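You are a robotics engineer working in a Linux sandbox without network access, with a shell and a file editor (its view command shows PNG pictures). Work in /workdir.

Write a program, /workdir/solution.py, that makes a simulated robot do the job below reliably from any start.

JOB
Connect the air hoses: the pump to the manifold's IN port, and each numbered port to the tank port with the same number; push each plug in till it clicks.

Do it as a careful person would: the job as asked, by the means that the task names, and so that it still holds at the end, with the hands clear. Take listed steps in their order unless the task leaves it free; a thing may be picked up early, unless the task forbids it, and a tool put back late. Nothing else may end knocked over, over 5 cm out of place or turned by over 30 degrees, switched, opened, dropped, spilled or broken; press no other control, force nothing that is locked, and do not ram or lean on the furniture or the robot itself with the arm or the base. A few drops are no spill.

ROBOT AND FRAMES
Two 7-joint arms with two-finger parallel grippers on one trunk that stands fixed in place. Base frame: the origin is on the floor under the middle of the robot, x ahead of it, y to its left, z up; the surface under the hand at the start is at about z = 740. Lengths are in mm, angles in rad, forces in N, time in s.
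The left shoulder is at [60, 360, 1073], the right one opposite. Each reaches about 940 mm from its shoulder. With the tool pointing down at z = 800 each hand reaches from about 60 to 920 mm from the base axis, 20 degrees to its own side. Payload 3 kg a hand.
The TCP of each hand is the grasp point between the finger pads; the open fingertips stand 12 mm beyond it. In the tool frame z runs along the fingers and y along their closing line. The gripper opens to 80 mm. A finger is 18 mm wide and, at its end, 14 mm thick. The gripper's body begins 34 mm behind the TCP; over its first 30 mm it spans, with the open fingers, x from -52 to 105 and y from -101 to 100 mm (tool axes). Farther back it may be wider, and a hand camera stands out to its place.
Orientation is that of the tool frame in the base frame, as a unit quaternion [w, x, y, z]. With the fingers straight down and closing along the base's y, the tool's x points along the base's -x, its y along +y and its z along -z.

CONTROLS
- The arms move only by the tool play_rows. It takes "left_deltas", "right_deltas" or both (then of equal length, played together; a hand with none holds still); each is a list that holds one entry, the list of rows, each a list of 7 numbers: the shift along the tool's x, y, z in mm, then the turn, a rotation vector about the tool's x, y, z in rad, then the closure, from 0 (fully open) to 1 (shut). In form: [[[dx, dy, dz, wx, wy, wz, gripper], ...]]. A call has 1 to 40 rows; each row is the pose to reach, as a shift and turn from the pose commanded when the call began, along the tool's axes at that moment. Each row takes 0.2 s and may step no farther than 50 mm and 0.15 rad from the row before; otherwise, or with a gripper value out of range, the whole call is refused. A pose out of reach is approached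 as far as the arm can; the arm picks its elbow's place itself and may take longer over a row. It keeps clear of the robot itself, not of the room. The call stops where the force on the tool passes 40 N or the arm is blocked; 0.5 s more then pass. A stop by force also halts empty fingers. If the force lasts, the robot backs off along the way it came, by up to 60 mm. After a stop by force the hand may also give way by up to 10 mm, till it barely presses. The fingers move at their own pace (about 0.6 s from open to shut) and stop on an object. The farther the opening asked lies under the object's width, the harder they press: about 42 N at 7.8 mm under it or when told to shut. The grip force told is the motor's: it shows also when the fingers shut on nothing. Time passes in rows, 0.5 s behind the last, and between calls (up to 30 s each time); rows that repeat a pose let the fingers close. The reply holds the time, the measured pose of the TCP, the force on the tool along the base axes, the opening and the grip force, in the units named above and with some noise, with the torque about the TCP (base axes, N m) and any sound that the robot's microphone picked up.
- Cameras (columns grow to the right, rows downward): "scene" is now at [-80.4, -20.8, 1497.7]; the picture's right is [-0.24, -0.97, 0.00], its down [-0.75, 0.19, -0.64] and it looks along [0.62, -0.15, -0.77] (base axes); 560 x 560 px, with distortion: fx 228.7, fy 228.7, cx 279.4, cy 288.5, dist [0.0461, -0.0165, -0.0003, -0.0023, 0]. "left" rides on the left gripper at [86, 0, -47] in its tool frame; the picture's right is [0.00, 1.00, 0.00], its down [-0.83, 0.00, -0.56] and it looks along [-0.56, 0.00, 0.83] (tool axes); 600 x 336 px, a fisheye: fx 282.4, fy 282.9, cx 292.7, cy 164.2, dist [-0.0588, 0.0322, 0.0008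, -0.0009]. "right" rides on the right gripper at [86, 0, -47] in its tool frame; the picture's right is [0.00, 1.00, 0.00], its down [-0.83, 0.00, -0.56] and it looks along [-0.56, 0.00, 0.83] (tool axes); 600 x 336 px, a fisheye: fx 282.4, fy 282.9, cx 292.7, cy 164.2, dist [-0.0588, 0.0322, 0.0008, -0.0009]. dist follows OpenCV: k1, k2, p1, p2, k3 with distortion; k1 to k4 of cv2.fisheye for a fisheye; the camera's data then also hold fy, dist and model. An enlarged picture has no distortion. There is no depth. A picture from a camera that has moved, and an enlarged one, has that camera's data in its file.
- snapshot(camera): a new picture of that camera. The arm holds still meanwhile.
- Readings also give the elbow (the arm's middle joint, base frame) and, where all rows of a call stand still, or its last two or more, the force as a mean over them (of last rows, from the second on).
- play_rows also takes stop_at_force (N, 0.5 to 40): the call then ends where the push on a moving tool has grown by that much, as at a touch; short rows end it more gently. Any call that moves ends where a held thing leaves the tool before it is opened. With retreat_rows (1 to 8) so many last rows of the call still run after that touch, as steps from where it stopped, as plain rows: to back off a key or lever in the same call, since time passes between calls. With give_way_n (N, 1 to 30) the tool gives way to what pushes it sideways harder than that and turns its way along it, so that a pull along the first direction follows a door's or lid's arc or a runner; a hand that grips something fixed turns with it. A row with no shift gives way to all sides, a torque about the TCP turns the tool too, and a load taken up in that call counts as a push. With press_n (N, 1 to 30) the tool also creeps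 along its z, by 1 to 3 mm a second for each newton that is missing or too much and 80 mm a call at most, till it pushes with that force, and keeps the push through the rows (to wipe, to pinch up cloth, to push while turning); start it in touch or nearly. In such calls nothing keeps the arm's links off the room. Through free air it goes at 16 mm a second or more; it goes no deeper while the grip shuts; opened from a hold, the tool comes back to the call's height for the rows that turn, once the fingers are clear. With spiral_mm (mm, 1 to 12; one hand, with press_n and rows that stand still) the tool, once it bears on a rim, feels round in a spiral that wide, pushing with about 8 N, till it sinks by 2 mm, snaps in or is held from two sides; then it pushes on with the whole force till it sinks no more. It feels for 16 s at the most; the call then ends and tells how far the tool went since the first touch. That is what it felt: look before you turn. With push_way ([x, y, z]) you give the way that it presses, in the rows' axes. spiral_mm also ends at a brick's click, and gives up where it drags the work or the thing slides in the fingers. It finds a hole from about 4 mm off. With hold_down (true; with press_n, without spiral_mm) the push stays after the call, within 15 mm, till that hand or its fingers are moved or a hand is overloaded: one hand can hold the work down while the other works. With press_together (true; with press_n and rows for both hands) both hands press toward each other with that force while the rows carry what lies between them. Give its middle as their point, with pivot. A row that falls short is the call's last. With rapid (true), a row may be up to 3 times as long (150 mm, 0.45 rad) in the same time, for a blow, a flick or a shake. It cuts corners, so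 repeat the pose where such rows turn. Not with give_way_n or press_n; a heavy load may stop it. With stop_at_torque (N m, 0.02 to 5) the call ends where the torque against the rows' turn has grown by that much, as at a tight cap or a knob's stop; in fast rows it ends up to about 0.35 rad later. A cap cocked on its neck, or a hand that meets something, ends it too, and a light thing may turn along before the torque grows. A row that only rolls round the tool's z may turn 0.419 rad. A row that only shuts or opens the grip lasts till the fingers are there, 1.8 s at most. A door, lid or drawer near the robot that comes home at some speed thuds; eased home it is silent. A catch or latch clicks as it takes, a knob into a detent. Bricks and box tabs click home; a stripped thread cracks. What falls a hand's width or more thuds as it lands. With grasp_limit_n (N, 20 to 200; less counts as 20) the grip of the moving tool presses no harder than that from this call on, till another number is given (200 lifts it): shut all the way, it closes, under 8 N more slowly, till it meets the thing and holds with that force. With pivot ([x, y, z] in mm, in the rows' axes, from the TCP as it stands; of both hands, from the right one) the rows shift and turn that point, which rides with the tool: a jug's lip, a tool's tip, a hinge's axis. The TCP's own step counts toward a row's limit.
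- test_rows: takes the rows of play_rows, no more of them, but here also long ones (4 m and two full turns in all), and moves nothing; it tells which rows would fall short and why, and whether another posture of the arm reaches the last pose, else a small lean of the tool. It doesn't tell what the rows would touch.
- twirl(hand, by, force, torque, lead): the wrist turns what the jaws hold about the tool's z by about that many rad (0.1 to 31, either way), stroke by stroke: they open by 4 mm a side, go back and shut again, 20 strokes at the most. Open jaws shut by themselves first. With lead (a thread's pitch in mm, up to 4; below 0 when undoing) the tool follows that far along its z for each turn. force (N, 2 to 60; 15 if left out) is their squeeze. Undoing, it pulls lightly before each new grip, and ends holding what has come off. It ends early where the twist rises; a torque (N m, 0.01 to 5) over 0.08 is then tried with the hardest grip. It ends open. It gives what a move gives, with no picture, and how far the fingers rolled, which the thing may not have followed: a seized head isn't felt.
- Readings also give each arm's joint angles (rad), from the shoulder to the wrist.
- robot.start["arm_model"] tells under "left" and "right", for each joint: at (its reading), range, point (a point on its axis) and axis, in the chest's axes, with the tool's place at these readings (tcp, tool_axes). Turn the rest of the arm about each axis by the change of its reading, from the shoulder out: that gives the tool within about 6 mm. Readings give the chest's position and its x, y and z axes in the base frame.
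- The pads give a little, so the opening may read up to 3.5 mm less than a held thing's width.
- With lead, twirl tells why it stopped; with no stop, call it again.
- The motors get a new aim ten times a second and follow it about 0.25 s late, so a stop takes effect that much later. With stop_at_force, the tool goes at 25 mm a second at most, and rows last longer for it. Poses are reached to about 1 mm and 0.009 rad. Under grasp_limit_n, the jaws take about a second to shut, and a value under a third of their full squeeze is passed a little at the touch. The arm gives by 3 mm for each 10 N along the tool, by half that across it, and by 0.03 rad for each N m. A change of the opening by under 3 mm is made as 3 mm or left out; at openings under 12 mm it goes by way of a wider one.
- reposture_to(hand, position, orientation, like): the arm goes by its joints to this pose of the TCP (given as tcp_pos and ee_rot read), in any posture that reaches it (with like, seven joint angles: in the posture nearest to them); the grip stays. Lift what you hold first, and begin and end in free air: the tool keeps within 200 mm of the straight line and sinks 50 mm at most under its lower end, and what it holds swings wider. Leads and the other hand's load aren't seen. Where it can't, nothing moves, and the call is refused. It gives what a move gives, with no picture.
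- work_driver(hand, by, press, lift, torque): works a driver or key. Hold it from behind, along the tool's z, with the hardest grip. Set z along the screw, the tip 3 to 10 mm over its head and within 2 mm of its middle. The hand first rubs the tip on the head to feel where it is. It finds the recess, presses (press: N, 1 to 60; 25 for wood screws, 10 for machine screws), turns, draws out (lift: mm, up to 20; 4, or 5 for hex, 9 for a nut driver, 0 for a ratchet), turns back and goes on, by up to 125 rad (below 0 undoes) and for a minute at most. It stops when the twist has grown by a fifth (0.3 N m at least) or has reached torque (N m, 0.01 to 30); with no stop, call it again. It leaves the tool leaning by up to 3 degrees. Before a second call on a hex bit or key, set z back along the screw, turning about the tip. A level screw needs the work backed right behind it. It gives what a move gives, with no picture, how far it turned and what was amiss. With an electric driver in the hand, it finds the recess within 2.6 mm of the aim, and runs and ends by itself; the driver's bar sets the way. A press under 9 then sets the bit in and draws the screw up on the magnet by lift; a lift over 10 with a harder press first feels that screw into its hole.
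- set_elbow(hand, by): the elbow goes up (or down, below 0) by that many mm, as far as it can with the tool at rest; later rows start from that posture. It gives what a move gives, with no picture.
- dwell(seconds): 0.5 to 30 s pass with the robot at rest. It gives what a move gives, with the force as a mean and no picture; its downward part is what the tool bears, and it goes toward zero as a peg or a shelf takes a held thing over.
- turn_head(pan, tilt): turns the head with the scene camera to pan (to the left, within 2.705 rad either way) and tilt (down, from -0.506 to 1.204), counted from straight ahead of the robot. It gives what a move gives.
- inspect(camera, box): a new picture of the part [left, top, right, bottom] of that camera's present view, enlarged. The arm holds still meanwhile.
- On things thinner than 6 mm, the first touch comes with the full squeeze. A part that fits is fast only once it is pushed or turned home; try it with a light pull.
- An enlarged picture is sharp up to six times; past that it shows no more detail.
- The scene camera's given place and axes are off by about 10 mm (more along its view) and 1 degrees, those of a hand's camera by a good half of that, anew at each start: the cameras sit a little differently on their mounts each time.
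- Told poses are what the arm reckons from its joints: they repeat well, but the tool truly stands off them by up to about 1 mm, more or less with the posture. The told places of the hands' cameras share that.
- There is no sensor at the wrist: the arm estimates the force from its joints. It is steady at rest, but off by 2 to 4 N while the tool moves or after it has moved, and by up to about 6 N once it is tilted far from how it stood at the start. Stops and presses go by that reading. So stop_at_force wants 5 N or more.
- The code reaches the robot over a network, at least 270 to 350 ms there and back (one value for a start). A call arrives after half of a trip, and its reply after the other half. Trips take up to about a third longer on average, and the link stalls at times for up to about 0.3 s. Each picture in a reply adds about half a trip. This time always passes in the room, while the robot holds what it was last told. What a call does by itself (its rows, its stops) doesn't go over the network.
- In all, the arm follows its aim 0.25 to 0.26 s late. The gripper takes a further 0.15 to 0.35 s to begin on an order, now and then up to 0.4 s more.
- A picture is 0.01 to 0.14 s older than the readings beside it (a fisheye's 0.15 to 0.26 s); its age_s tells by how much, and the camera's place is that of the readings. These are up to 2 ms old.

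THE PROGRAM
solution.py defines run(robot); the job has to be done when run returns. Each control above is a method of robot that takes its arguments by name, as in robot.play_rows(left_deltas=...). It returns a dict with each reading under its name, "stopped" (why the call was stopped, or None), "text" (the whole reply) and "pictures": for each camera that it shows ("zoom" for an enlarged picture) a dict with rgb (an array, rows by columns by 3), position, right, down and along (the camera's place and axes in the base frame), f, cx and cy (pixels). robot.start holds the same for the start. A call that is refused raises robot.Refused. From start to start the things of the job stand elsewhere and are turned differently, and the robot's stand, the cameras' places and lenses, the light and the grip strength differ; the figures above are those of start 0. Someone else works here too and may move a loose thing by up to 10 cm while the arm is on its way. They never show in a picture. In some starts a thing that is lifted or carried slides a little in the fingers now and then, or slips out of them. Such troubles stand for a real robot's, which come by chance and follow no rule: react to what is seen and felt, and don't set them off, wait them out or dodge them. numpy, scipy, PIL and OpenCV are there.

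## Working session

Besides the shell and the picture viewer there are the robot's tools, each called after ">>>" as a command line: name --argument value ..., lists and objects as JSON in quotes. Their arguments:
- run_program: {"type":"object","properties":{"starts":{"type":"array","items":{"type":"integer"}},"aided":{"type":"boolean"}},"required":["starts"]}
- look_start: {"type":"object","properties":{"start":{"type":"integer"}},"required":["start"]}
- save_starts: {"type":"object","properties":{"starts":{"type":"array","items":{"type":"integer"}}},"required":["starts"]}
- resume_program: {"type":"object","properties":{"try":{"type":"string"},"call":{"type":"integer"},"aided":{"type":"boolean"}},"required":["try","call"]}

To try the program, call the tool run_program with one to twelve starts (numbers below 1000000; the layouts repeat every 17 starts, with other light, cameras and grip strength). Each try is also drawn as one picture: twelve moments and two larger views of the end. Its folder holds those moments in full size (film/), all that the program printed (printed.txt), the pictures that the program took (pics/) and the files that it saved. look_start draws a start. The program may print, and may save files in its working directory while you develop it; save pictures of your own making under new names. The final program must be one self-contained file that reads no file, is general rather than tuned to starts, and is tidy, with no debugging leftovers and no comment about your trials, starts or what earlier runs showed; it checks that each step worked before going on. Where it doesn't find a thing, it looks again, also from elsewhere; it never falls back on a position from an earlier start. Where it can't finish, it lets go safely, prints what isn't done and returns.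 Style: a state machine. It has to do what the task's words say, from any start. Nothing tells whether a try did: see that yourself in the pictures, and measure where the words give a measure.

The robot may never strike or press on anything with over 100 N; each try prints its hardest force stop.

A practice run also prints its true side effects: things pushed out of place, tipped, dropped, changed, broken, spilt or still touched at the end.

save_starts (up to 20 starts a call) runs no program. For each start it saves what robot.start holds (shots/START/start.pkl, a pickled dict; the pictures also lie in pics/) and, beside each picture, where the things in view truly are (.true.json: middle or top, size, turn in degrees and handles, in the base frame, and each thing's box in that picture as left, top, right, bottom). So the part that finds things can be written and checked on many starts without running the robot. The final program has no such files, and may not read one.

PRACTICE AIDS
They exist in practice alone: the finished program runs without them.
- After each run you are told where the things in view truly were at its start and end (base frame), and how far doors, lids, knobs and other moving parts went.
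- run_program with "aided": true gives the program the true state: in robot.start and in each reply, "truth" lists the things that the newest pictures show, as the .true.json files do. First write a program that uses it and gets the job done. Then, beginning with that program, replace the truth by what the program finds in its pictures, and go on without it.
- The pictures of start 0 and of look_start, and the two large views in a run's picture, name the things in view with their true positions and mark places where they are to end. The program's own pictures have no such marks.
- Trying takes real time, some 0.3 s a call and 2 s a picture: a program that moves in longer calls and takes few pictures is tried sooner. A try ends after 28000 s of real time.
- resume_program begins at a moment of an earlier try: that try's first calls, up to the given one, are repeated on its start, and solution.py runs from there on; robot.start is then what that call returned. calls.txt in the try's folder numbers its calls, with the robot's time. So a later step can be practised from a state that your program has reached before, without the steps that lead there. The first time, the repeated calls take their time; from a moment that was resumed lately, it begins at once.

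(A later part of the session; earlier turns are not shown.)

>>> run_program --starts '[45,46,47,48,49,50,51,52,53,54,55,56]' --aided false

```text
start 45: the program ran to its end; ended at 948 s after 447 calls; force stops 0; side effects: none; picture: runs/052_start45/film.png
truly, at the start (base frame, mm): green air hose middle [676.0, -140.0, 748.0]; hose plug middle [674.0, 129.0, 751.0], turned -164.0 degrees; hose plug middle [677.0, -409.0, 752.0], turned -32.0 degrees; green air hose middle [638.0, -240.0, 748.0]; hose plug middle [636.0, 29.0, 751.0], turned -164.0 degrees; hose plug middle [640.0, -509.0, 752.0], turned -32.0 degrees; green air hose middle [600.0, -140.0, 748.0]; hose plug middle [598.0, 129.0, 751.0], turned -164.0 degrees; hose plug middle [601.0, -410.0, 751.0], turned -9.0 degrees; green air hose middle [562.0, -241.0, 748.0]; hose plug middle [560.0, 29.0, 751.0], turned -156.0 degrees; hose plug middle [564.0, -510.0, 751.0], turned -9.0 degrees; green air hose middle [524.0, -141.0, 748.0]; hose plug middle [522.0, 128.0, 751.0], turned -155.0 degrees; hose plug middle [525.0, -410.0, 751.0], turned -9.0 degrees
truly, at the end (base frame, mm): green air hose middle [632.0, -80.0, 763.0]; hose plug middle [718.0, 126.0, 787.0], turned -50.0 degrees; hose plug middle [725.0, -281.0, 787.0], turned 98.0 degrees; green air hose middle [597.0, -374.0, 763.0]; hose plug middle [724.0, -238.0, 786.0], turned 81.0 degrees; hose plug middle [721.0, -507.0, 786.0], turned 118.0 degrees; green air hose middle [593.0, -79.0, 763.0]; hose plug middle [720.0, 43.0, 786.0], turned 74.0 degrees; hose plug middle [724.0, -194.0, 786.0], turned 100.0 degrees; green air hose middle [586.0, -383.0, 765.0]; hose plug middle [725.0, -326.0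, 787.0], turned 80.0 degrees; hose plug middle [721.0, -424.0, 787.0], turned 101.0 degrees; green air hose middle [586.0, -115.0, 767.0]; hose plug middle [719.0, -58.0, 788.0], turned 104.0 degrees; hose plug middle [724.0, -151.0, 787.0], turned 100.0 degrees; air manifold middle [771.0, -238.0, 776.0], turned -90.0 degrees
all five hoses are connected, and each plug has clicked

start 46: the program ran to its end; ended at 983 s after 463 calls; force stops 0; side effects: none; picture: runs/052_start46/film.png
truly, at the start (base frame, mm): green air hose middle [677.0, -130.0, 748.0]; hose plug middle [677.0, 140.0, 751.0], turned -101.0 degrees; hose plug middle [677.0, -399.0, 751.0], turned -6.0 degrees; green air hose middle [639.0, -230.0, 748.0]; hose plug middle [639.0, 40.0, 751.0], turned -95.0 degrees; hose plug middle [639.0, -499.0, 751.0], turned -5.0 degrees; green air hose middle [601.0, -130.0, 748.0]; hose plug middle [601.0, 140.0, 751.0], turned -129.0 degrees; hose plug middle [601.0, -399.0, 751.0], turned -4.0 degrees; green air hose middle [563.0, -230.0, 748.0]; hose plug middle [563.0, 39.0, 751.0], turned -30.0 degrees; hose plug middle [563.0, -499.0, 751.0], turned -5.0 degrees; green air hose middle [525.0, -130.0, 748.0]; hose plug middle [525.0, 139.0, 751.0], turned -30.0 degrees; hose plug middle [525.0, -399.0, 751.0], turned -5.0 degrees; blue and yellow twin tank middle [772.0, -455.0, 822.0], turned -90.0 degrees
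truly, at the end (base frame, mm): green air hose middle [634.0, -68.0, 763.0]; hose plug middle [722.0, 137.0, 787.0], turned -43.0 degrees; hose plug middle [725.0, -270.0, 787.0], turned 98.0 degrees; green air hose middle [597.0, -364.0, 763.0]; hose plug middle [725.0, -228.0, 786.0], turned -80.0 degrees; hose plug middle [721.0, -496.0, 786.0], turned -163.0 degrees; green air hose middle [594.0, -68.0, 763.0]; hose plug middle [721.0, 54.0, 786.0], turned 9.0 degrees; hose plug middle [725.0, -183.0, 786.0], turned 109.0 degrees; green air hose middle [586.0, -365.0, 764.0]; hose plug middle [725.0, -315.0, 786.0], turned -82.0 degrees; hose plug middle [721.0, -413.0, 787.0], turned 116.0 degrees; green air hose middle [587.0, -103.0, 766.0]; hose plug middle [721.0, -48.0, 787.0], turned 95.0 degrees; hose plug middle [726.0, -140.0, 787.0], turned 98.0 degrees; air manifold middle [772.0, -227.0, 776.0], turned -90.0 degrees
all five hoses are connected, and each plug has clicked

start 47: the program ran to its end; ended at 978 s after 461 calls; force stops 0; side effects: none; picture: runs/052_start47/film.png
truly, at the start (base frame, mm): green air hose middle [677.0, -130.0, 748.0]; hose plug middle [677.0, 140.0, 751.0], turned -101.0 degrees; hose plug middle [677.0, -399.0, 751.0], turned -6.0 degrees; green air hose middle [639.0, -230.0, 748.0]; hose plug middle [639.0, 40.0, 751.0], turned -95.0 degrees; hose plug middle [639.0, -499.0, 751.0], turned -5.0 degrees; green air hose middle [601.0, -130.0, 748.0]; hose plug middle [601.0, 140.0, 751.0], turned -129.0 degrees; hose plug middle [601.0, -399.0, 751.0], turned -4.0 degrees; green air hose middle [563.0, -230.0, 748.0]; hose plug middle [563.0, 39.0, 751.0], turned -30.0 degrees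; hose plug middle [563.0, -499.0, 751.0], turned -5.0 degrees; green air hose middle [525.0, -130.0, 748.0]; hose plug middle [525.0, 139.0, 751.0], turned -30.0 degrees; hose plug middle [525.0, -399.0, 751.0], turned -5.0 degrees; green and red twin tank middle [772.0, 95.0, 822.0], turned -90.0 degrees
truly, at the end (base frame, mm): green air hose middle [634.0, -69.0, 763.0]; hose plug middle [722.0, 136.0, 787.0], turned -19.0 degrees; hose plug middle [726.0, -270.0, 787.0], turned 101.0 degrees; green air hose middle [598.0, -363.0, 764.0]; hose plug middle [726.0, -227.0, 786.0], turned -80.0 degrees; hose plug middle [721.0, -496.0, 786.0], turned -133.0 degrees; green air hose middle [595.0, -68.0, 763.0]; hose plug middle [723.0, 52.0, 786.0], turned 77.0 degrees; hose plug middle [726.0, -183.0, 786.0], turned 104.0 degrees; green air hose middle [587.0, -368.0, 764.0]; hose plug middle [726.0, -314.0, 786.0], turned -77.0 degrees; hose plug middle [721.0, -413.0, 787.0], turned 101.0 degrees; green air hose middle [587.0, -103.0, 766.0]; hose plug middle [720.0, -47.0, 787.0], turned 98.0 degrees; hose plug middle [726.0, -139.0, 787.0], turned 97.0 degrees; air manifold middle [773.0, -227.0, 776.0], turned -90.0 degrees
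all five hoses are connected, and each plug has clicked

start 48: the program ran to its end; ended at 1015 s after 465 calls; force stops 0; side effects: none; picture: runs/052_start48/film.png
truly, at the start (base frame, mm): green air hose middle [677.0, -130.0, 748.0]; hose plug middle [677.0, 140.0, 751.0], turned -101.0 degrees; hose plug middle [677.0, -399.0, 751.0], turned -6.0 degrees; green air hose middle [639.0, -230.0, 748.0]; hose plug middle [639.0, 40.0, 751.0], turned -95.0 degrees; hose plug middle [639.0, -499.0, 751.0], turned -5.0 degrees; green air hose middle [601.0, -130.0, 748.0]; hose plug middle [601.0, 140.0, 751.0], turned -129.0 degrees; hose plug middle [601.0, -399.0, 751.0], turned -4.0 degrees; green air hose middle [563.0, -230.0, 748.0]; hose plug middle [563.0, 39.0, 751.0], turned -30.0 degrees; hose plug middle [563.0, -499.0, 751.0], turned -5.0 degrees; green air hose middle [525.0, -130.0, 748.0]; hose plug middle [525.0, 139.0, 751.0], turned -30.0 degrees; hose plug middle [525.0, -399.0, 751.0], turned -5.0 degrees; green and red twin tank middle [772.0, 95.0, 822.0], turned -90.0 degrees
truly, at the end (base frame, mm): green air hose middle [635.0, -70.0, 763.0]; hose plug middle [722.0, 135.0, 787.0], turned 86.0 degrees; hose plug middle [726.0, -270.0, 787.0], turned 94.0 degrees; green air hose middle [599.0, -363.0, 764.0]; hose plug middle [727.0, -227.0, 786.0], turned 83.0 degrees; hose plug middle [722.0, -496.0, 786.0], turned 133.0 degrees; green air hose middle [596.0, -68.0, 763.0]; hose plug middle [724.0, 52.0, 786.0], turned -24.0 degrees; hose plug middle [727.0, -183.0, 786.0], turned 103.0 degrees; green air hose middle [588.0, -374.0, 765.0]; hose plug middle [727.0, -315.0, 786.0], turned 80.0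 degrees; hose plug middle [722.0, -413.0, 787.0], turned 99.0 degrees; green air hose middle [588.0, -104.0, 766.0]; hose plug middle [721.0, -47.0, 787.0], turned 97.0 degrees; hose plug middle [727.0, -140.0, 787.0], turned 98.0 degrees; air manifold middle [774.0, -227.0, 776.0], turned -90.0 degrees
all five hoses are connected, and each plug has clicked

start 49: the program ran to its end; ended at 943 s after 463 calls; force stops 0; side effects: none; picture: runs/052_start49/film.png
truly, at the start (base frame, mm): green air hose middle [677.0, -130.0, 748.0]; hose plug middle [677.0, 139.0, 751.0], turned -101.0 degrees; hose plug middle [677.0, -399.0, 751.0], turned -6.0 degrees; green air hose middle [639.0, -230.0, 748.0]; hose plug middle [639.0, 39.0, 751.0], turned -95.0 degrees; hose plug middle [639.0, -499.0, 751.0], turned -5.0 degrees; green air hose middle [601.0, -130.0, 748.0]; hose plug middle [601.0, 139.0, 751.0], turned -129.0 degrees; hose plug middle [601.0, -399.0, 751.0], turned -4.0 degrees; green air hose middle [563.0, -230.0, 748.0]; hose plug middle [563.0, 39.0, 751.0], turned -30.0 degrees; hose plug middle [563.0, -499.0, 751.0], turned -5.0 degrees; green air hose middle [525.0, -130.0, 748.0]; hose plug middle [525.0, 139.0, 751.0], turned -30.0 degrees; hose plug middle [525.0, -399.0, 751.0], turned -5.0 degrees; green and red twin tank middle [772.0, 95.0, 822.0], turned -90.0 degrees
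truly, at the end (base frame, mm): green air hose middle [631.0, -69.0, 763.0]; hose plug middle [721.0, 135.0, 787.0], turned -79.0 degrees; hose plug middle [724.0, -270.0, 787.0], turned -102.0 degrees; green air hose middle [597.0, -364.0, 763.0]; hose plug middle [725.0, -227.0, 786.0], turned -77.0 degrees; hose plug middle [721.0, -496.0, 786.0], turned 146.0 degrees; green air hose middle [594.0, -68.0, 763.0]; hose plug middle [722.0, 52.0, 786.0], turned -42.0 degrees; hose plug middle [725.0, -183.0, 786.0], turned 104.0 degrees; green air hose middle [586.0, -365.0, 764.0]; hose plug middle [724.0, -314.0, 786.0], turned -84.0 degrees; hose plug middle [721.0, -413.0, 787.0], turned -118.0 degrees; green air hose middle [586.0, -102.0, 766.0]; hose plug middle [720.0, -47.0, 787.0], turned 94.0 degrees; hose plug middle [724.0, -139.0, 787.0], turned 97.0 degrees; air manifold middle [772.0, -227.0, 776.0], turned -90.0 degrees
all five hoses are connected, and each plug has clicked

start 50: the program ran to its end; ended at 1003 s after 475 calls; force stops 0; side effects: none; picture: runs/052_start50/film.png
truly, at the start (base frame, mm): green air hose middle [677.0, -130.0, 748.0]; hose plug middle [677.0, 140.0, 751.0], turned -101.0 degrees; hose plug middle [677.0, -399.0, 751.0], turned -6.0 degrees; green air hose middle [639.0, -230.0, 748.0]; hose plug middle [639.0, 40.0, 751.0], turned -95.0 degrees; hose plug middle [639.0, -499.0, 751.0], turned -5.0 degrees; green air hose middle [601.0, -130.0, 748.0]; hose plug middle [601.0, 140.0, 751.0], turned -129.0 degrees; hose plug middle [601.0, -399.0, 751.0], turned -4.0 degrees; green air hose middle [563.0, -230.0, 748.0]; hose plug middle [563.0, 39.0, 751.0], turned -30.0 degrees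; hose plug middle [563.0, -499.0, 751.0], turned -5.0 degrees; green air hose middle [525.0, -130.0, 748.0]; hose plug middle [525.0, 139.0, 751.0], turned -30.0 degrees; hose plug middle [525.0, -399.0, 751.0], turned -5.0 degrees; green and red twin tank middle [772.0, 95.0, 822.0], turned -90.0 degrees
truly, at the end (base frame, mm): green air hose middle [637.0, -70.0, 763.0]; hose plug middle [724.0, 136.0, 787.0], turned -80.0 degrees; hose plug middle [727.0, -271.0, 787.0], turned 99.0 degrees; green air hose middle [598.0, -364.0, 764.0]; hose plug middle [727.0, -229.0, 786.0], turned -81.0 degrees; hose plug middle [721.0, -498.0, 786.0], turned -153.0 degrees; green air hose middle [596.0, -67.0, 763.0]; hose plug middle [723.0, 53.0, 786.0], turned -14.0 degrees; hose plug middle [727.0, -184.0, 786.0], turned 105.0 degrees; green air hose middle [587.0, -372.0, 765.0]; hose plug middle [726.0, -316.0, 786.0], turned 79.0 degrees; hose plug middle [721.0, -415.0, 787.0], turned 99.0 degrees; green air hose middle [588.0, -105.0, 767.0]; hose plug middle [721.0, -48.0, 788.0], turned 106.0 degrees; hose plug middle [727.0, -141.0, 787.0], turned 100.0 degrees; air manifold middle [774.0, -229.0, 776.0], turned -90.0 degrees
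all five hoses are connected, and each plug has clicked

start 51: the program ran to its end; ended at 991 s after 472 calls; force stops 0; side effects: none; picture: runs/052_start51/film.png
truly, at the start (base frame, mm): green air hose middle [687.0, -126.0, 748.0]; hose plug middle [685.0, 144.0, 751.0], turned -164.0 degrees; hose plug middle [688.0, -395.0, 752.0], turned -32.0 degrees; green air hose middle [649.0, -226.0, 748.0]; hose plug middle [648.0, 44.0, 751.0], turned -164.0 degrees; hose plug middle [651.0, -495.0, 752.0], turned -32.0 degrees; green air hose middle [611.0, -126.0, 748.0]; hose plug middle [609.0, 143.0, 751.0], turned -164.0 degrees; hose plug middle [612.0, -395.0, 751.0], turned -9.0 degrees; green air hose middle [573.0, -226.0, 748.0]; hose plug middle [572.0, 43.0, 751.0], turned -156.0 degrees; hose plug middle [575.0, -496.0, 751.0], turned -9.0 degrees; green air hose middle [535.0, -126.0, 748.0]; hose plug middle [533.0, 143.0, 751.0], turned -155.0 degrees; hose plug middle [536.0, -396.0, 751.0], turned -9.0 degrees; green and red twin tank middle [780.0, 100.0, 822.0], turned -90.0 degrees
truly, at the end (base frame, mm): green air hose middle [645.0, -67.0, 763.0]; hose plug middle [730.0, 140.0, 787.0], turned -79.0 degrees; hose plug middle [737.0, -267.0, 787.0], turned 97.0 degrees; green air hose middle [610.0, -361.0, 763.0]; hose plug middle [736.0, -225.0, 786.0], turned 82.0 degrees; hose plug middle [734.0, -493.0, 786.0], turned 101.0 degrees; green air hose middle [604.0, -65.0, 763.0]; hose plug middle [731.0, 57.0, 786.0], turned -74.0 degrees; hose plug middle [736.0, -180.0, 786.0], turned 106.0 degrees; green air hose middle [599.0, -362.0, 764.0]; hose plug middle [737.0, -312.0, 786.0], turned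 -84.0 degrees; hose plug middle [733.0, -410.0, 786.0], turned 121.0 degrees; green air hose middle [596.0, -98.0, 766.0]; hose plug middle [731.0, -44.0, 787.0], turned -87.0 degrees; hose plug middle [735.0, -137.0, 786.0], turned 102.0 degrees; air manifold middle [783.0, -224.0, 776.0], turned -89.0 degrees
all five hoses are connected, and each plug has clicked

start 52: the program ran to its end; ended at 976 s after 458 calls; force stops 0; side effects: none; picture: runs/052_start52/film.png
truly, at the start (base frame, mm): green air hose middle [692.0, -138.0, 748.0]; hose plug middle [697.0, 131.0, 751.0], turned -165.0 degrees; hose plug middle [687.0, -407.0, 752.0], turned -33.0 degrees; green air hose middle [652.0, -237.0, 748.0]; hose plug middle [657.0, 32.0, 751.0], turned -165.0 degrees; hose plug middle [647.0, -507.0, 752.0], turned -33.0 degrees; green air hose middle [616.0, -137.0, 748.0]; hose plug middle [621.0, 132.0, 751.0], turned -165.0 degrees; hose plug middle [611.0, -406.0, 751.0], turned -10.0 degrees; green air hose middle [576.0, -236.0, 748.0]; hose plug middle [581.0, 33.0, 751.0], turned -157.0 degrees; hose plug middle [571.0, -505.0, 751.0], turned -10.0 degrees; green air hose middle [540.0, -135.0, 748.0]; hose plug middle [545.0, 134.0, 751.0], turned -156.0 degrees; hose plug middle [535.0, -405.0, 751.0], turned -11.0 degrees; green and red twin tank middle [791.0, 85.0, 822.0], turned -91.0 degrees
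truly, at the end (base frame, mm): green air hose middle [650.0, -78.0, 763.0]; hose plug middle [741.0, 125.0, 787.0], turned 86.0 degrees; hose plug middle [739.0, -279.0, 787.0], turned 92.0 degrees; green air hose middle [609.0, -370.0, 764.0]; hose plug middle [740.0, -237.0, 786.0], turned 82.0 degrees; hose plug middle [730.0, -506.0, 786.0], turned 99.0 degrees; green air hose middle [611.0, -75.0, 763.0]; hose plug middle [741.0, 42.0, 786.0], turned 77.0 degrees; hose plug middle [741.0, -192.0, 786.0], turned 104.0 degrees; green air hose middle [598.0, -377.0, 765.0]; hose plug middle [738.0, -324.0, 786.0], turned 75.0 degrees; hose plug middle [731.0, -423.0, 787.0], turned 99.0 degrees; green air hose middle [604.0, -110.0, 766.0]; hose plug middle [739.0, -57.0, 787.0], turned 95.0 degrees; hose plug middle [742.0, -149.0, 787.0], turned 97.0 degrees; air manifold middle [787.0, -238.0, 776.0], turned -92.0 degrees
all five hoses are connected, and each plug has clicked

start 53: the program ran to its end; ended at 935 s after 459 calls; force stops 0; side effects: none; picture: runs/052_start53/film.png
truly, at the start (base frame, mm): green air hose middle [727.0, -130.0, 748.0]; hose plug middle [727.0, 140.0, 751.0], turned -101.0 degrees; hose plug middle [727.0, -399.0, 751.0], turned -6.0 degrees; green air hose middle [689.0, -230.0, 748.0]; hose plug middle [689.0, 40.0, 751.0], turned -95.0 degrees; hose plug middle [689.0, -499.0, 751.0], turned -5.0 degrees; green air hose middle [651.0, -130.0, 748.0]; hose plug middle [651.0, 140.0, 751.0], turned -129.0 degrees; hose plug middle [651.0, -399.0, 751.0], turned -4.0 degrees; green air hose middle [613.0, -230.0, 748.0]; hose plug middle [613.0, 40.0, 751.0], turned -30.0 degrees; hose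 plug middle [613.0, -499.0, 751.0], turned -5.0 degrees; green air hose middle [575.0, -130.0, 748.0]; hose plug middle [575.0, 140.0, 751.0], turned -30.0 degrees; hose plug middle [575.0, -399.0, 751.0], turned -5.0 degrees; green and red twin tank middle [822.0, 95.0, 822.0], turned -90.0 degrees
truly, at the end (base frame, mm): green air hose middle [683.0, -68.0, 764.0]; hose plug middle [771.0, 137.0, 787.0], turned -81.0 degrees; hose plug middle [777.0, -269.0, 787.0], turned -101.0 degrees; green air hose middle [648.0, -363.0, 763.0]; hose plug middle [777.0, -226.0, 786.0], turned -80.0 degrees; hose plug middle [772.0, -495.0, 786.0], turned -103.0 degrees; green air hose middle [644.0, -67.0, 763.0]; hose plug middle [772.0, 54.0, 786.0], turned -78.0 degrees; hose plug middle [777.0, -182.0, 786.0], turned -110.0 degrees; green air hose middle [638.0, -366.0, 765.0]; hose plug middle [777.0, -313.0, 786.0], turned -85.0 degrees; hose plug middle [772.0, -412.0, 786.0], turned -173.0 degrees; green air hose middle [637.0, -98.0, 766.0]; hose plug middle [770.0, -46.0, 788.0], turned -98.0 degrees; hose plug middle [777.0, -138.0, 787.0], turned -96.0 degrees; grey rubber mat middle [720.0, -179.0, 742.0], turned -90.0 degrees
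all five hoses are connected, and each plug has clicked

start 54: the program ran to its end; ended at 910 s after 451 calls; force stops 0; side effects: none; picture: runs/052_start54/film.png
truly, at the start (base frame, mm): green air hose middle [680.0, -131.0, 748.0]; hose plug middle [688.0, 139.0, 751.0], turned -166.0 degrees; hose plug middle [672.0, -400.0, 752.0], turned -34.0 degrees; green air hose middle [639.0, -230.0, 748.0]; hose plug middle [647.0, 40.0, 751.0], turned -166.0 degrees; hose plug middle [631.0, -499.0, 752.0], turned -34.0 degrees; green air hose middle [604.0, -128.0, 748.0]; hose plug middle [612.0, 141.0, 751.0], turned -166.0 degrees; hose plug middle [596.0, -398.0, 751.0], turned -11.0 degrees; green air hose middle [563.0, -227.0, 748.0]; hose plug middle [571.0, 42.0, 751.0], turned -158.0 degrees; hose plug middle [555.0, -497.0, 751.0], turned -11.0 degrees; green air hose middle [528.0, -126.0, 748.0]; hose plug middle [536.0, 143.0, 751.0], turned -157.0 degrees; hose plug middle [520.0, -395.0, 751.0], turned -11.0 degrees; green and red twin tank middle [781.0, 92.0, 822.0], turned -92.0 degrees
truly, at the end (base frame, mm): green air hose middle [639.0, -68.0, 763.0]; hose plug middle [732.0, 135.0, 787.0], turned 83.0 degrees; hose plug middle [723.0, -272.0, 787.0], turned 94.0 degrees; green air hose middle [593.0, -362.0, 763.0]; hose plug middle [724.0, -229.0, 786.0], turned -83.0 degrees; hose plug middle [713.0, -498.0, 786.0], turned 130.0 degrees; green air hose middle [598.0, -66.0, 763.0]; hose plug middle [729.0, 52.0, 786.0], turned 76.0 degrees; hose plug middle [726.0, -185.0, 786.0], turned 99.0 degrees; green air hose middle [582.0, -363.0, 764.0]; hose plug middle [722.0, -316.0, 786.0], turned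 -87.0 degrees; hose plug middle [715.0, -415.0, 786.0], turned 129.0 degrees; green air hose middle [590.0, -101.0, 765.0]; hose plug middle [726.0, -49.0, 787.0], turned 85.0 degrees; hose plug middle [727.0, -142.0, 787.0], turned 98.0 degrees; air manifold middle [772.0, -230.0, 776.0], turned -92.0 degrees
all five hoses are connected, and each plug has clicked

start 55: the program ran to its end; ended at 1001 s after 480 calls; force stops 0; side effects: none; picture: runs/052_start55/film.png
truly, at the start (base frame, mm): green air hose middle [688.0, -142.0, 748.0]; hose plug middle [684.0, 128.0, 751.0], turned -163.0 degrees; hose plug middle [691.0, -411.0, 752.0], turned -32.0 degrees; green air hose middle [651.0, -242.0, 748.0]; hose plug middle [647.0, 27.0, 751.0], turned -163.0 degrees; hose plug middle [655.0, -511.0, 752.0], turned -32.0 degrees; green air hose middle [612.0, -143.0, 748.0]; hose plug middle [608.0, 127.0, 751.0], turned -163.0 degrees; hose plug middle [615.0, -412.0, 751.0], turned -8.0 degrees; green air hose middle [575.0, -243.0, 748.0]; hose plug middle [571.0, 26.0, 751.0], turned -156.0 degrees; hose plug middle [579.0, -512.0, 751.0], turned -9.0 degrees; green air hose middle [536.0, -144.0, 748.0]; hose plug middle [532.0, 126.0, 751.0], turned -154.0 degrees; hose plug middle [539.0, -413.0, 751.0], turned -9.0 degrees; green and red twin tank middle [780.0, 85.0, 822.0], turned -89.0 degrees
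truly, at the end (base frame, mm): green air hose middle [642.0, -82.0, 763.0]; hose plug middle [728.0, 124.0, 787.0], turned -78.0 degrees; hose plug middle [738.0, -280.0, 787.0], turned -101.0 degrees; green air hose middle [611.0, -376.0, 763.0]; hose plug middle [737.0, -237.0, 786.0], turned -79.0 degrees; hose plug middle [736.0, -507.0, 786.0], turned 141.0 degrees; green air hose middle [605.0, -81.0, 762.0]; hose plug middle [732.0, 41.0, 786.0], turned 78.0 degrees; hose plug middle [737.0, -193.0, 786.0], turned 104.0 degrees; green air hose middle [600.0, -379.0, 764.0]; hose plug middle [738.0, -324.0, 786.0], turned -81.0 degrees; hose plug middle [735.0, -424.0, 787.0], turned 111.0 degrees; green air hose middle [596.0, -108.0, 765.0]; hose plug middle [730.0, -58.0, 786.0], turned -77.0 degrees; hose plug middle [737.0, -150.0, 786.0], turned -99.0 degrees; air manifold middle [785.0, -237.0, 776.0], turned -90.0 degrees
line_up: the plug has tipped in the fingers
all five hoses are connected, and each plug has clicked

start 56: the program ran to its end; ended at 981 s after 463 calls; force stops 0; side effects: none; picture: runs/052_start56/film.png
truly, at the start (base frame, mm): green air hose middle [678.0, -127.0, 748.0]; hose plug middle [682.0, 142.0, 751.0], turned -165.0 degrees; hose plug middle [674.0, -396.0, 752.0], turned -33.0 degrees; green air hose middle [638.0, -226.0, 748.0]; hose plug middle [642.0, 43.0, 751.0], turned -165.0 degrees; hose plug middle [634.0, -496.0, 752.0], turned -33.0 degrees; green air hose middle [602.0, -126.0, 748.0]; hose plug middle [606.0, 143.0, 751.0], turned -165.0 degrees; hose plug middle [598.0, -395.0, 751.0], turned -10.0 degrees; green air hose middle [562.0, -225.0, 748.0]; hose plug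 middle [566.0, 44.0, 751.0], turned -157.0 degrees; hose plug middle [559.0, -495.0, 751.0], turned -10.0 degrees; green air hose middle [526.0, -125.0, 748.0]; hose plug middle [530.0, 144.0, 751.0], turned -156.0 degrees; hose plug middle [522.0, -394.0, 751.0], turned -10.0 degrees; blue and yellow twin tank middle [768.0, -453.0, 822.0], turned -91.0 degrees
truly, at the end (base frame, mm): green air hose middle [637.0, -65.0, 763.0]; hose plug middle [726.0, 139.0, 787.0], turned 82.0 degrees; hose plug middle [724.0, -268.0, 787.0], turned 97.0 degrees; green air hose middle [595.0, -361.0, 763.0]; hose plug middle [725.0, -226.0, 786.0], turned -81.0 degrees; hose plug middle [717.0, -495.0, 786.0], turned -157.0 degrees; green air hose middle [595.0, -65.0, 763.0]; hose plug middle [725.0, 56.0, 786.0], turned -16.0 degrees; hose plug middle [725.0, -181.0, 786.0], turned 108.0 degrees; green air hose middle [584.0, -361.0, 764.0]; hose plug middle [723.0, -313.0, 786.0], turned -81.0 degrees; hose plug middle [717.0, -412.0, 787.0], turned 116.0 degrees; green air hose middle [588.0, -99.0, 766.0]; hose plug middle [723.0, -45.0, 787.0], turned 94.0 degrees; hose plug middle [726.0, -138.0, 787.0], turned 100.0 degrees; air manifold middle [772.0, -226.0, 776.0], turned -91.0 degrees
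all five hoses are connected, and each plug has clicked
```

```bash
cd /workdir && python3 - <<'E'
from PIL import Image, ImageDraw
import glob
for k,ss in enumerate(([45,46,47,48],[49,50,51,52],[53,54,55,56])):
    W=Image.new('RGB',(1680,4*400))
    for r,s in enumerate(ss):
        fs=sorted(glob.glob(f'runs/052_start{s}/pics/*_zoom.png'),key=lambda f:int(f.split('/')[-1].split('_')[0]))[-3:][::-1]
        for i,f in enumerate(fs):
            im=Image.open(f).convert('RGB').resize((560,560),Image.LANCZOS).crop((0,0,560,400))
            W.paste(im,(i*560,r*400))
        ImageDraw.Draw(W).text((5,r*400+380),f'start {s}',fill=(255,255,0))
    W.save(f'tmp/end{k}.png')
E
ls runs/052_start45; tail -3 runs/052_start45/calls.txt
```

```text
calls.txt
film
film.png
pics
printed.txt
solution.py
445 946.7 s inspect
446 947.2 s inspect
447 947.8 s inspect
```

View /workdir/tmp/end0.png

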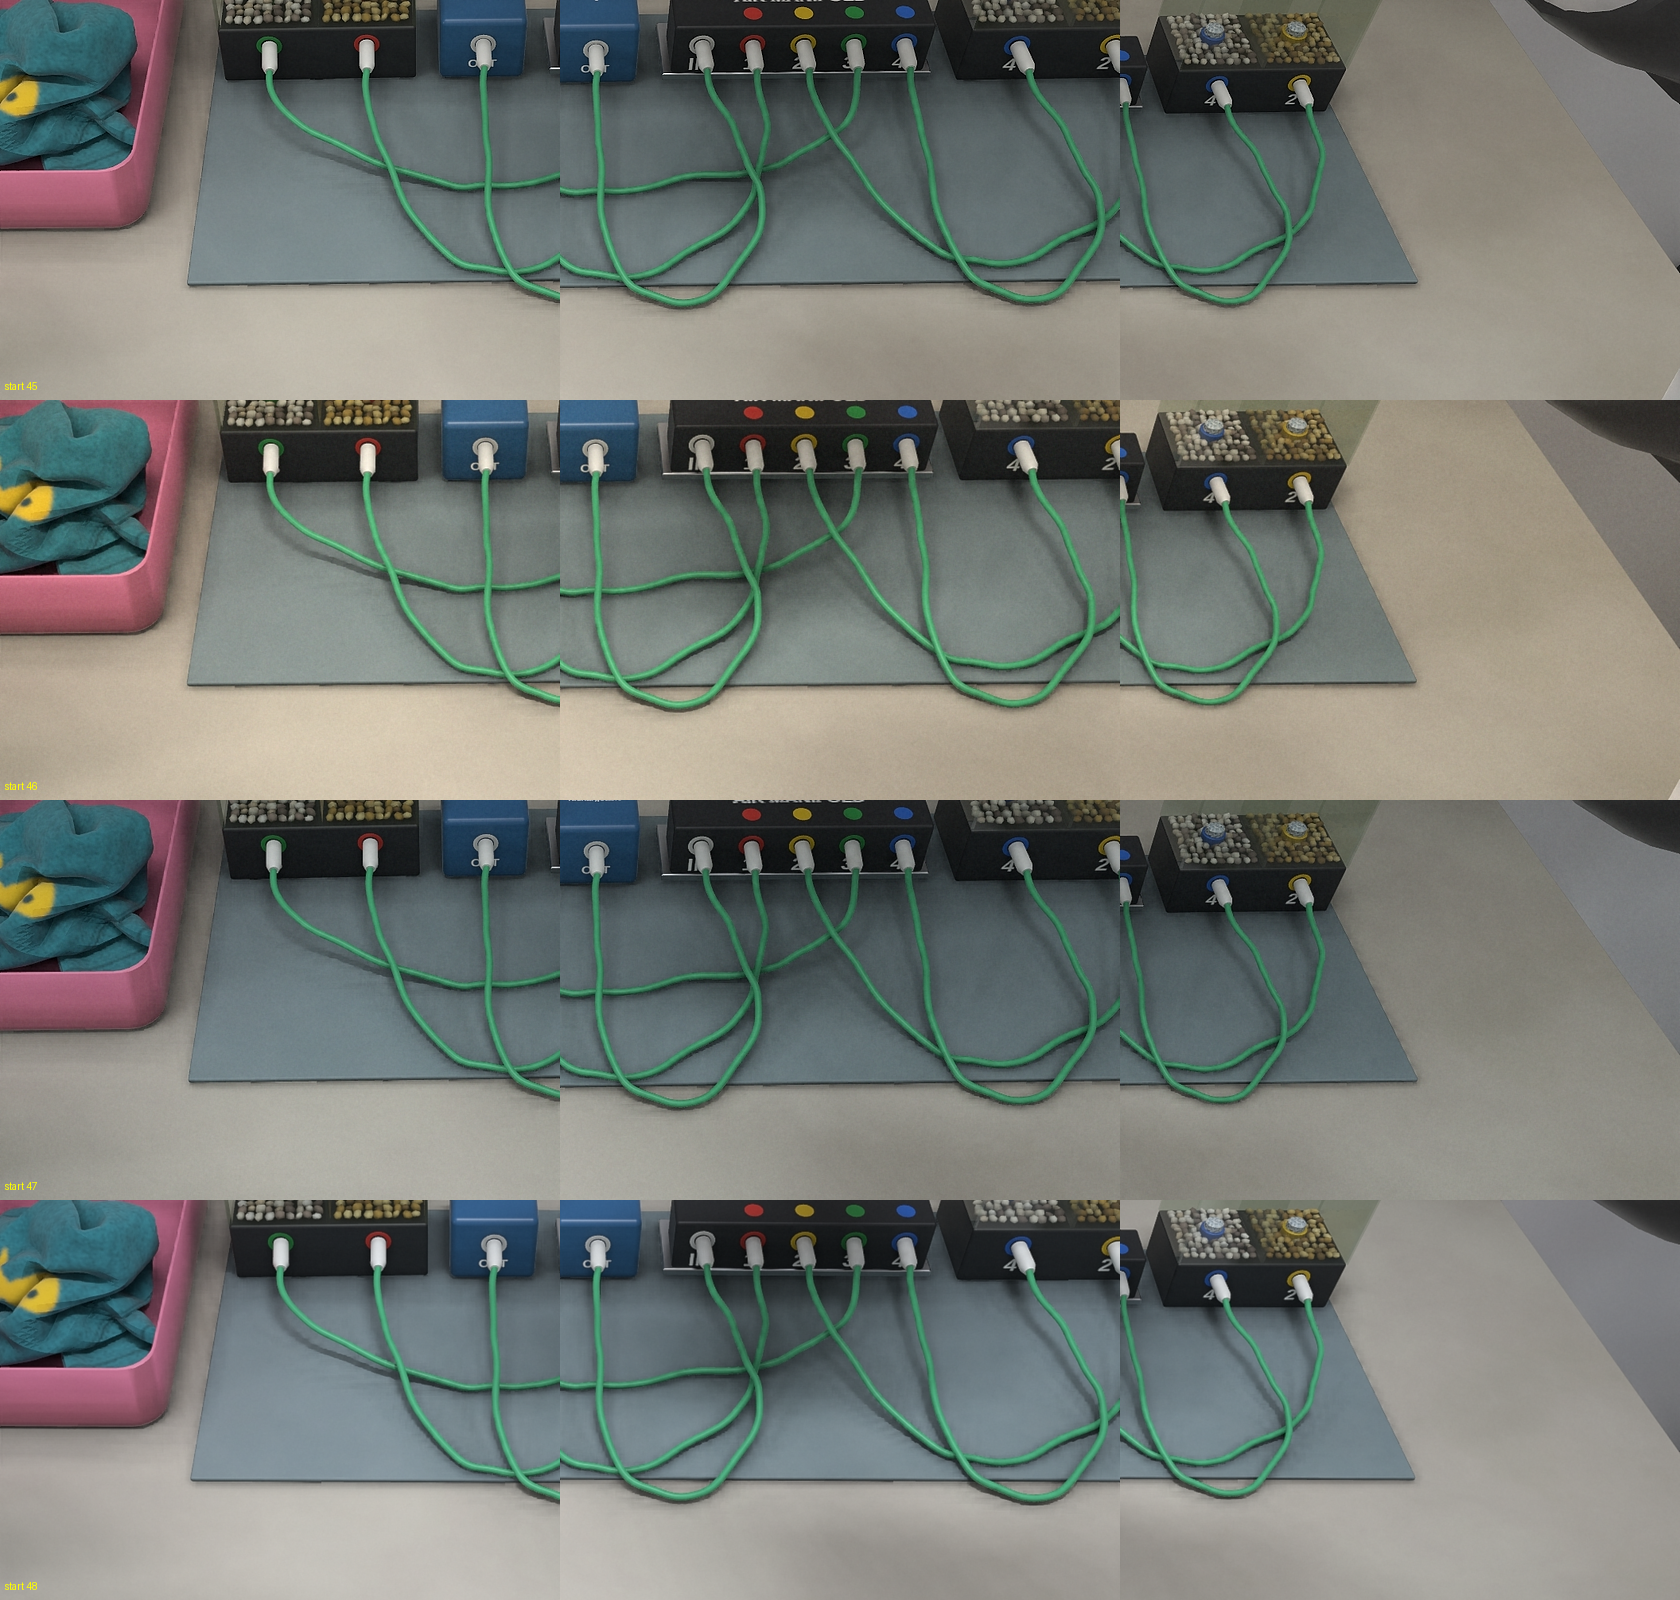

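View /workdir/tmp/end1.png

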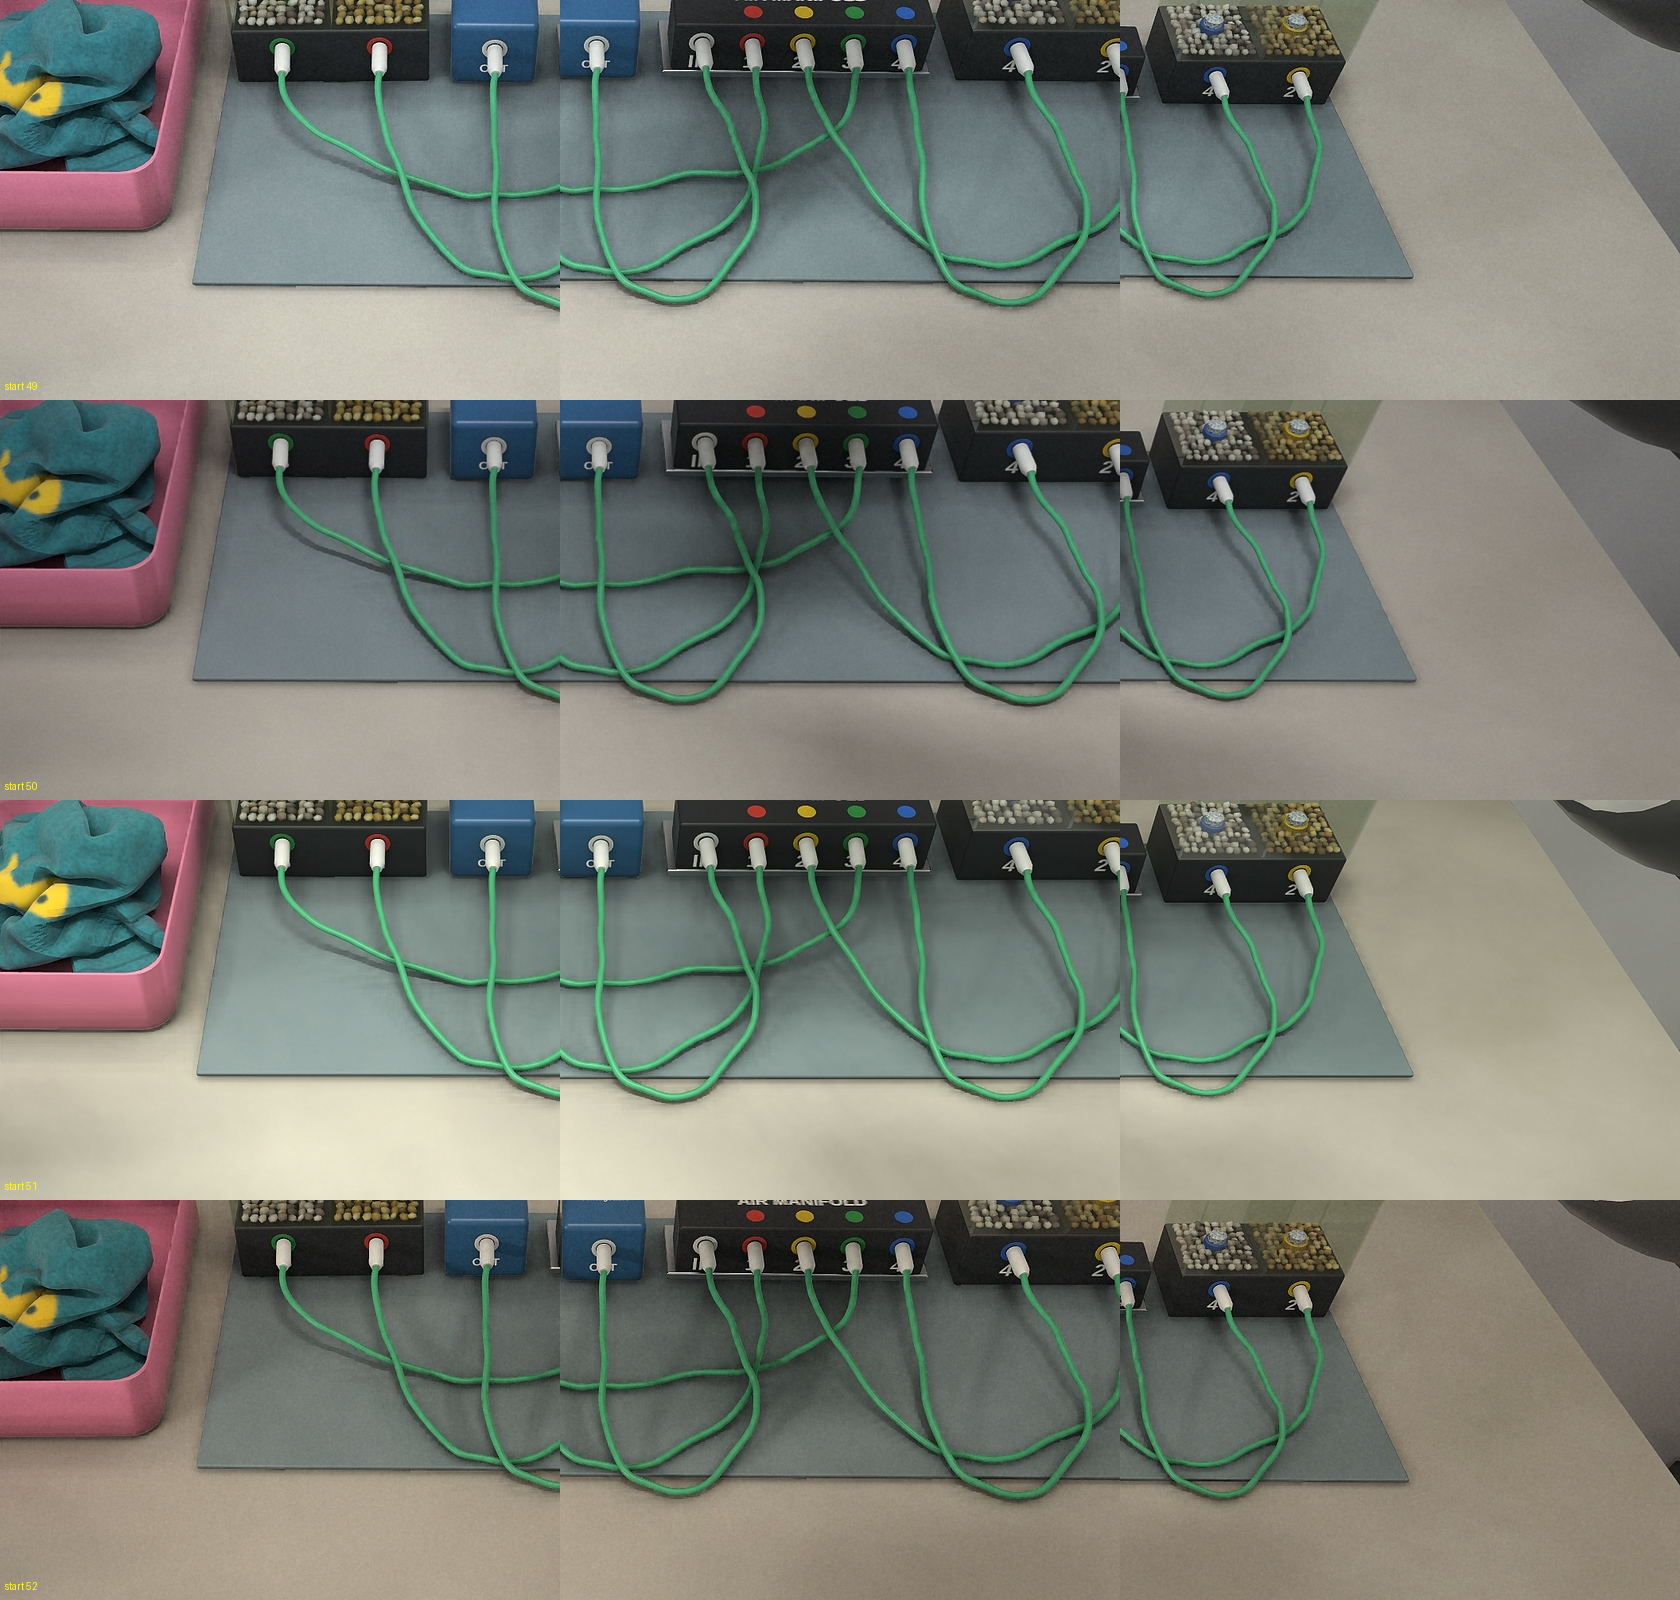

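View /workdir/tmp/end2.png

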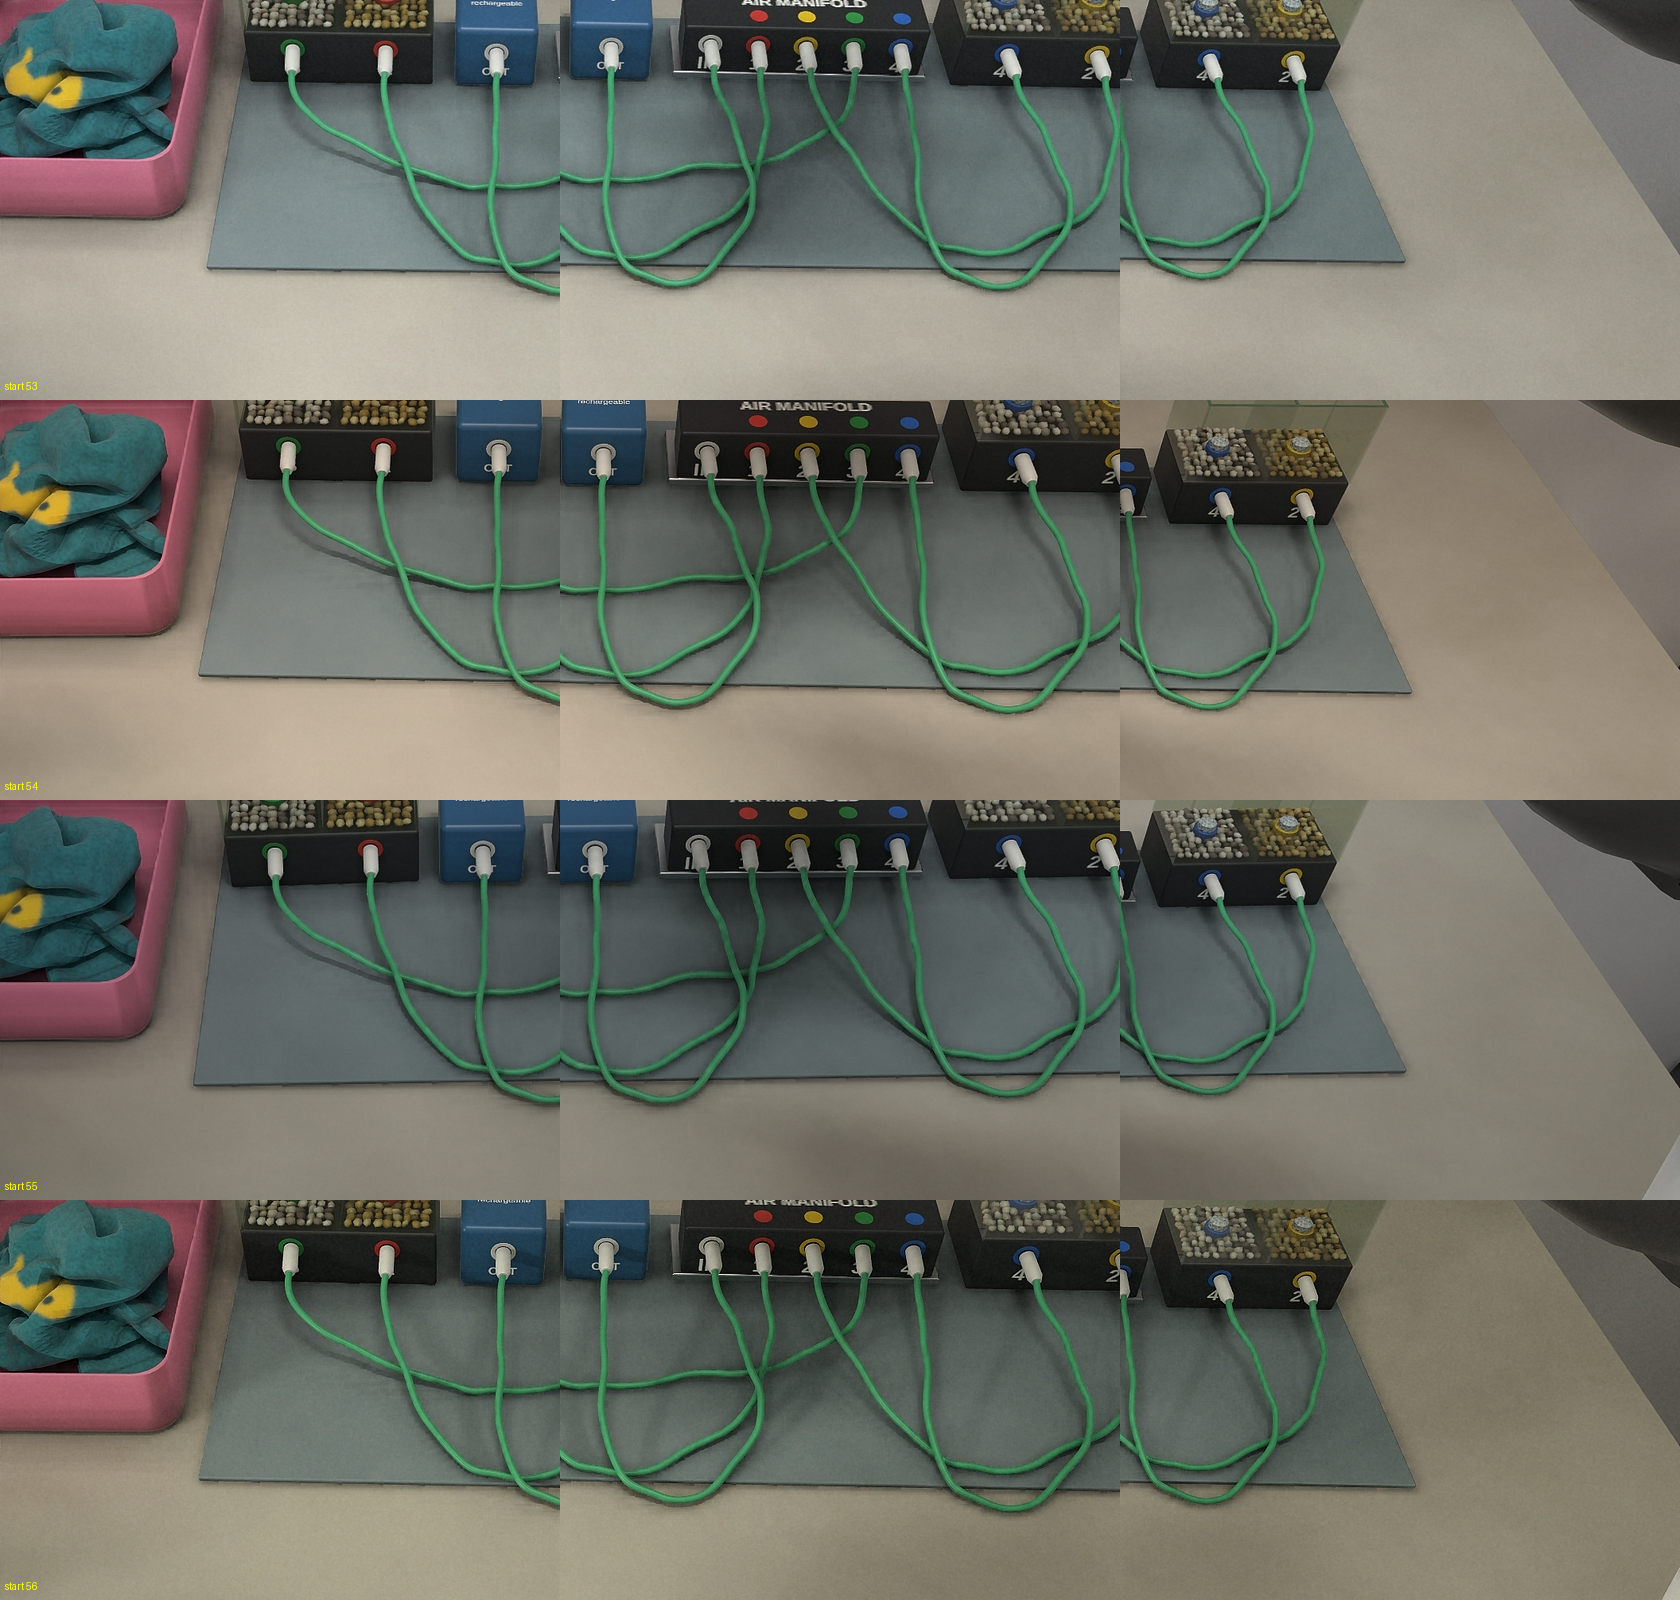

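```bash
cd /workdir && cat tmp/mkx.sh tmp/faults.py
```

```text
cd /workdir; (cat src/[a-z]_*.py; echo "$2"; cat tmp/$1.py) > solution.py
MOST_TROUBLES = 10
class Faulty(Dbg):
    fired = ()
    def due(self, n):
        done = sum(p.clicked for l in self.links for p in l)
        if done in n and done not in self.fired:
            self.fired += (done,); self.say('   FAULT', done); return True
    def drop(self):
        a = self.body.aim['right']; self.body.play({'right': [changed(a, gap=70)] * 3}); self.body.play({'right': [changed(a, 30 * UP, gap=70), changed(a, 30 * UP, gap=0)]})
        raise Trouble('injected drop')
    def travel(self, goals, **o):
        super().travel(goals, **o)
        if self.nose is not None and self.holds('right') and self.due(DROP_BEFORE): self.drop()
    def measure_hold(self):
        if self.due(DROP_STAND): self.drop()
        return super().measure_hold()
    def twist_to(self, depth):
        super().twist_to(depth)
        if depth > 8 and self.due(LOSE):
            a = self.body.aim['right']; self.body.play({'right': [changed(a, gap=26)] * 2 + [changed(a, 30 * UP, gap=26), changed(a, 30 * UP, gap=0)]})
            raise Trouble('injected loss')
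def run(robot):
    Faulty(robot).run()
```

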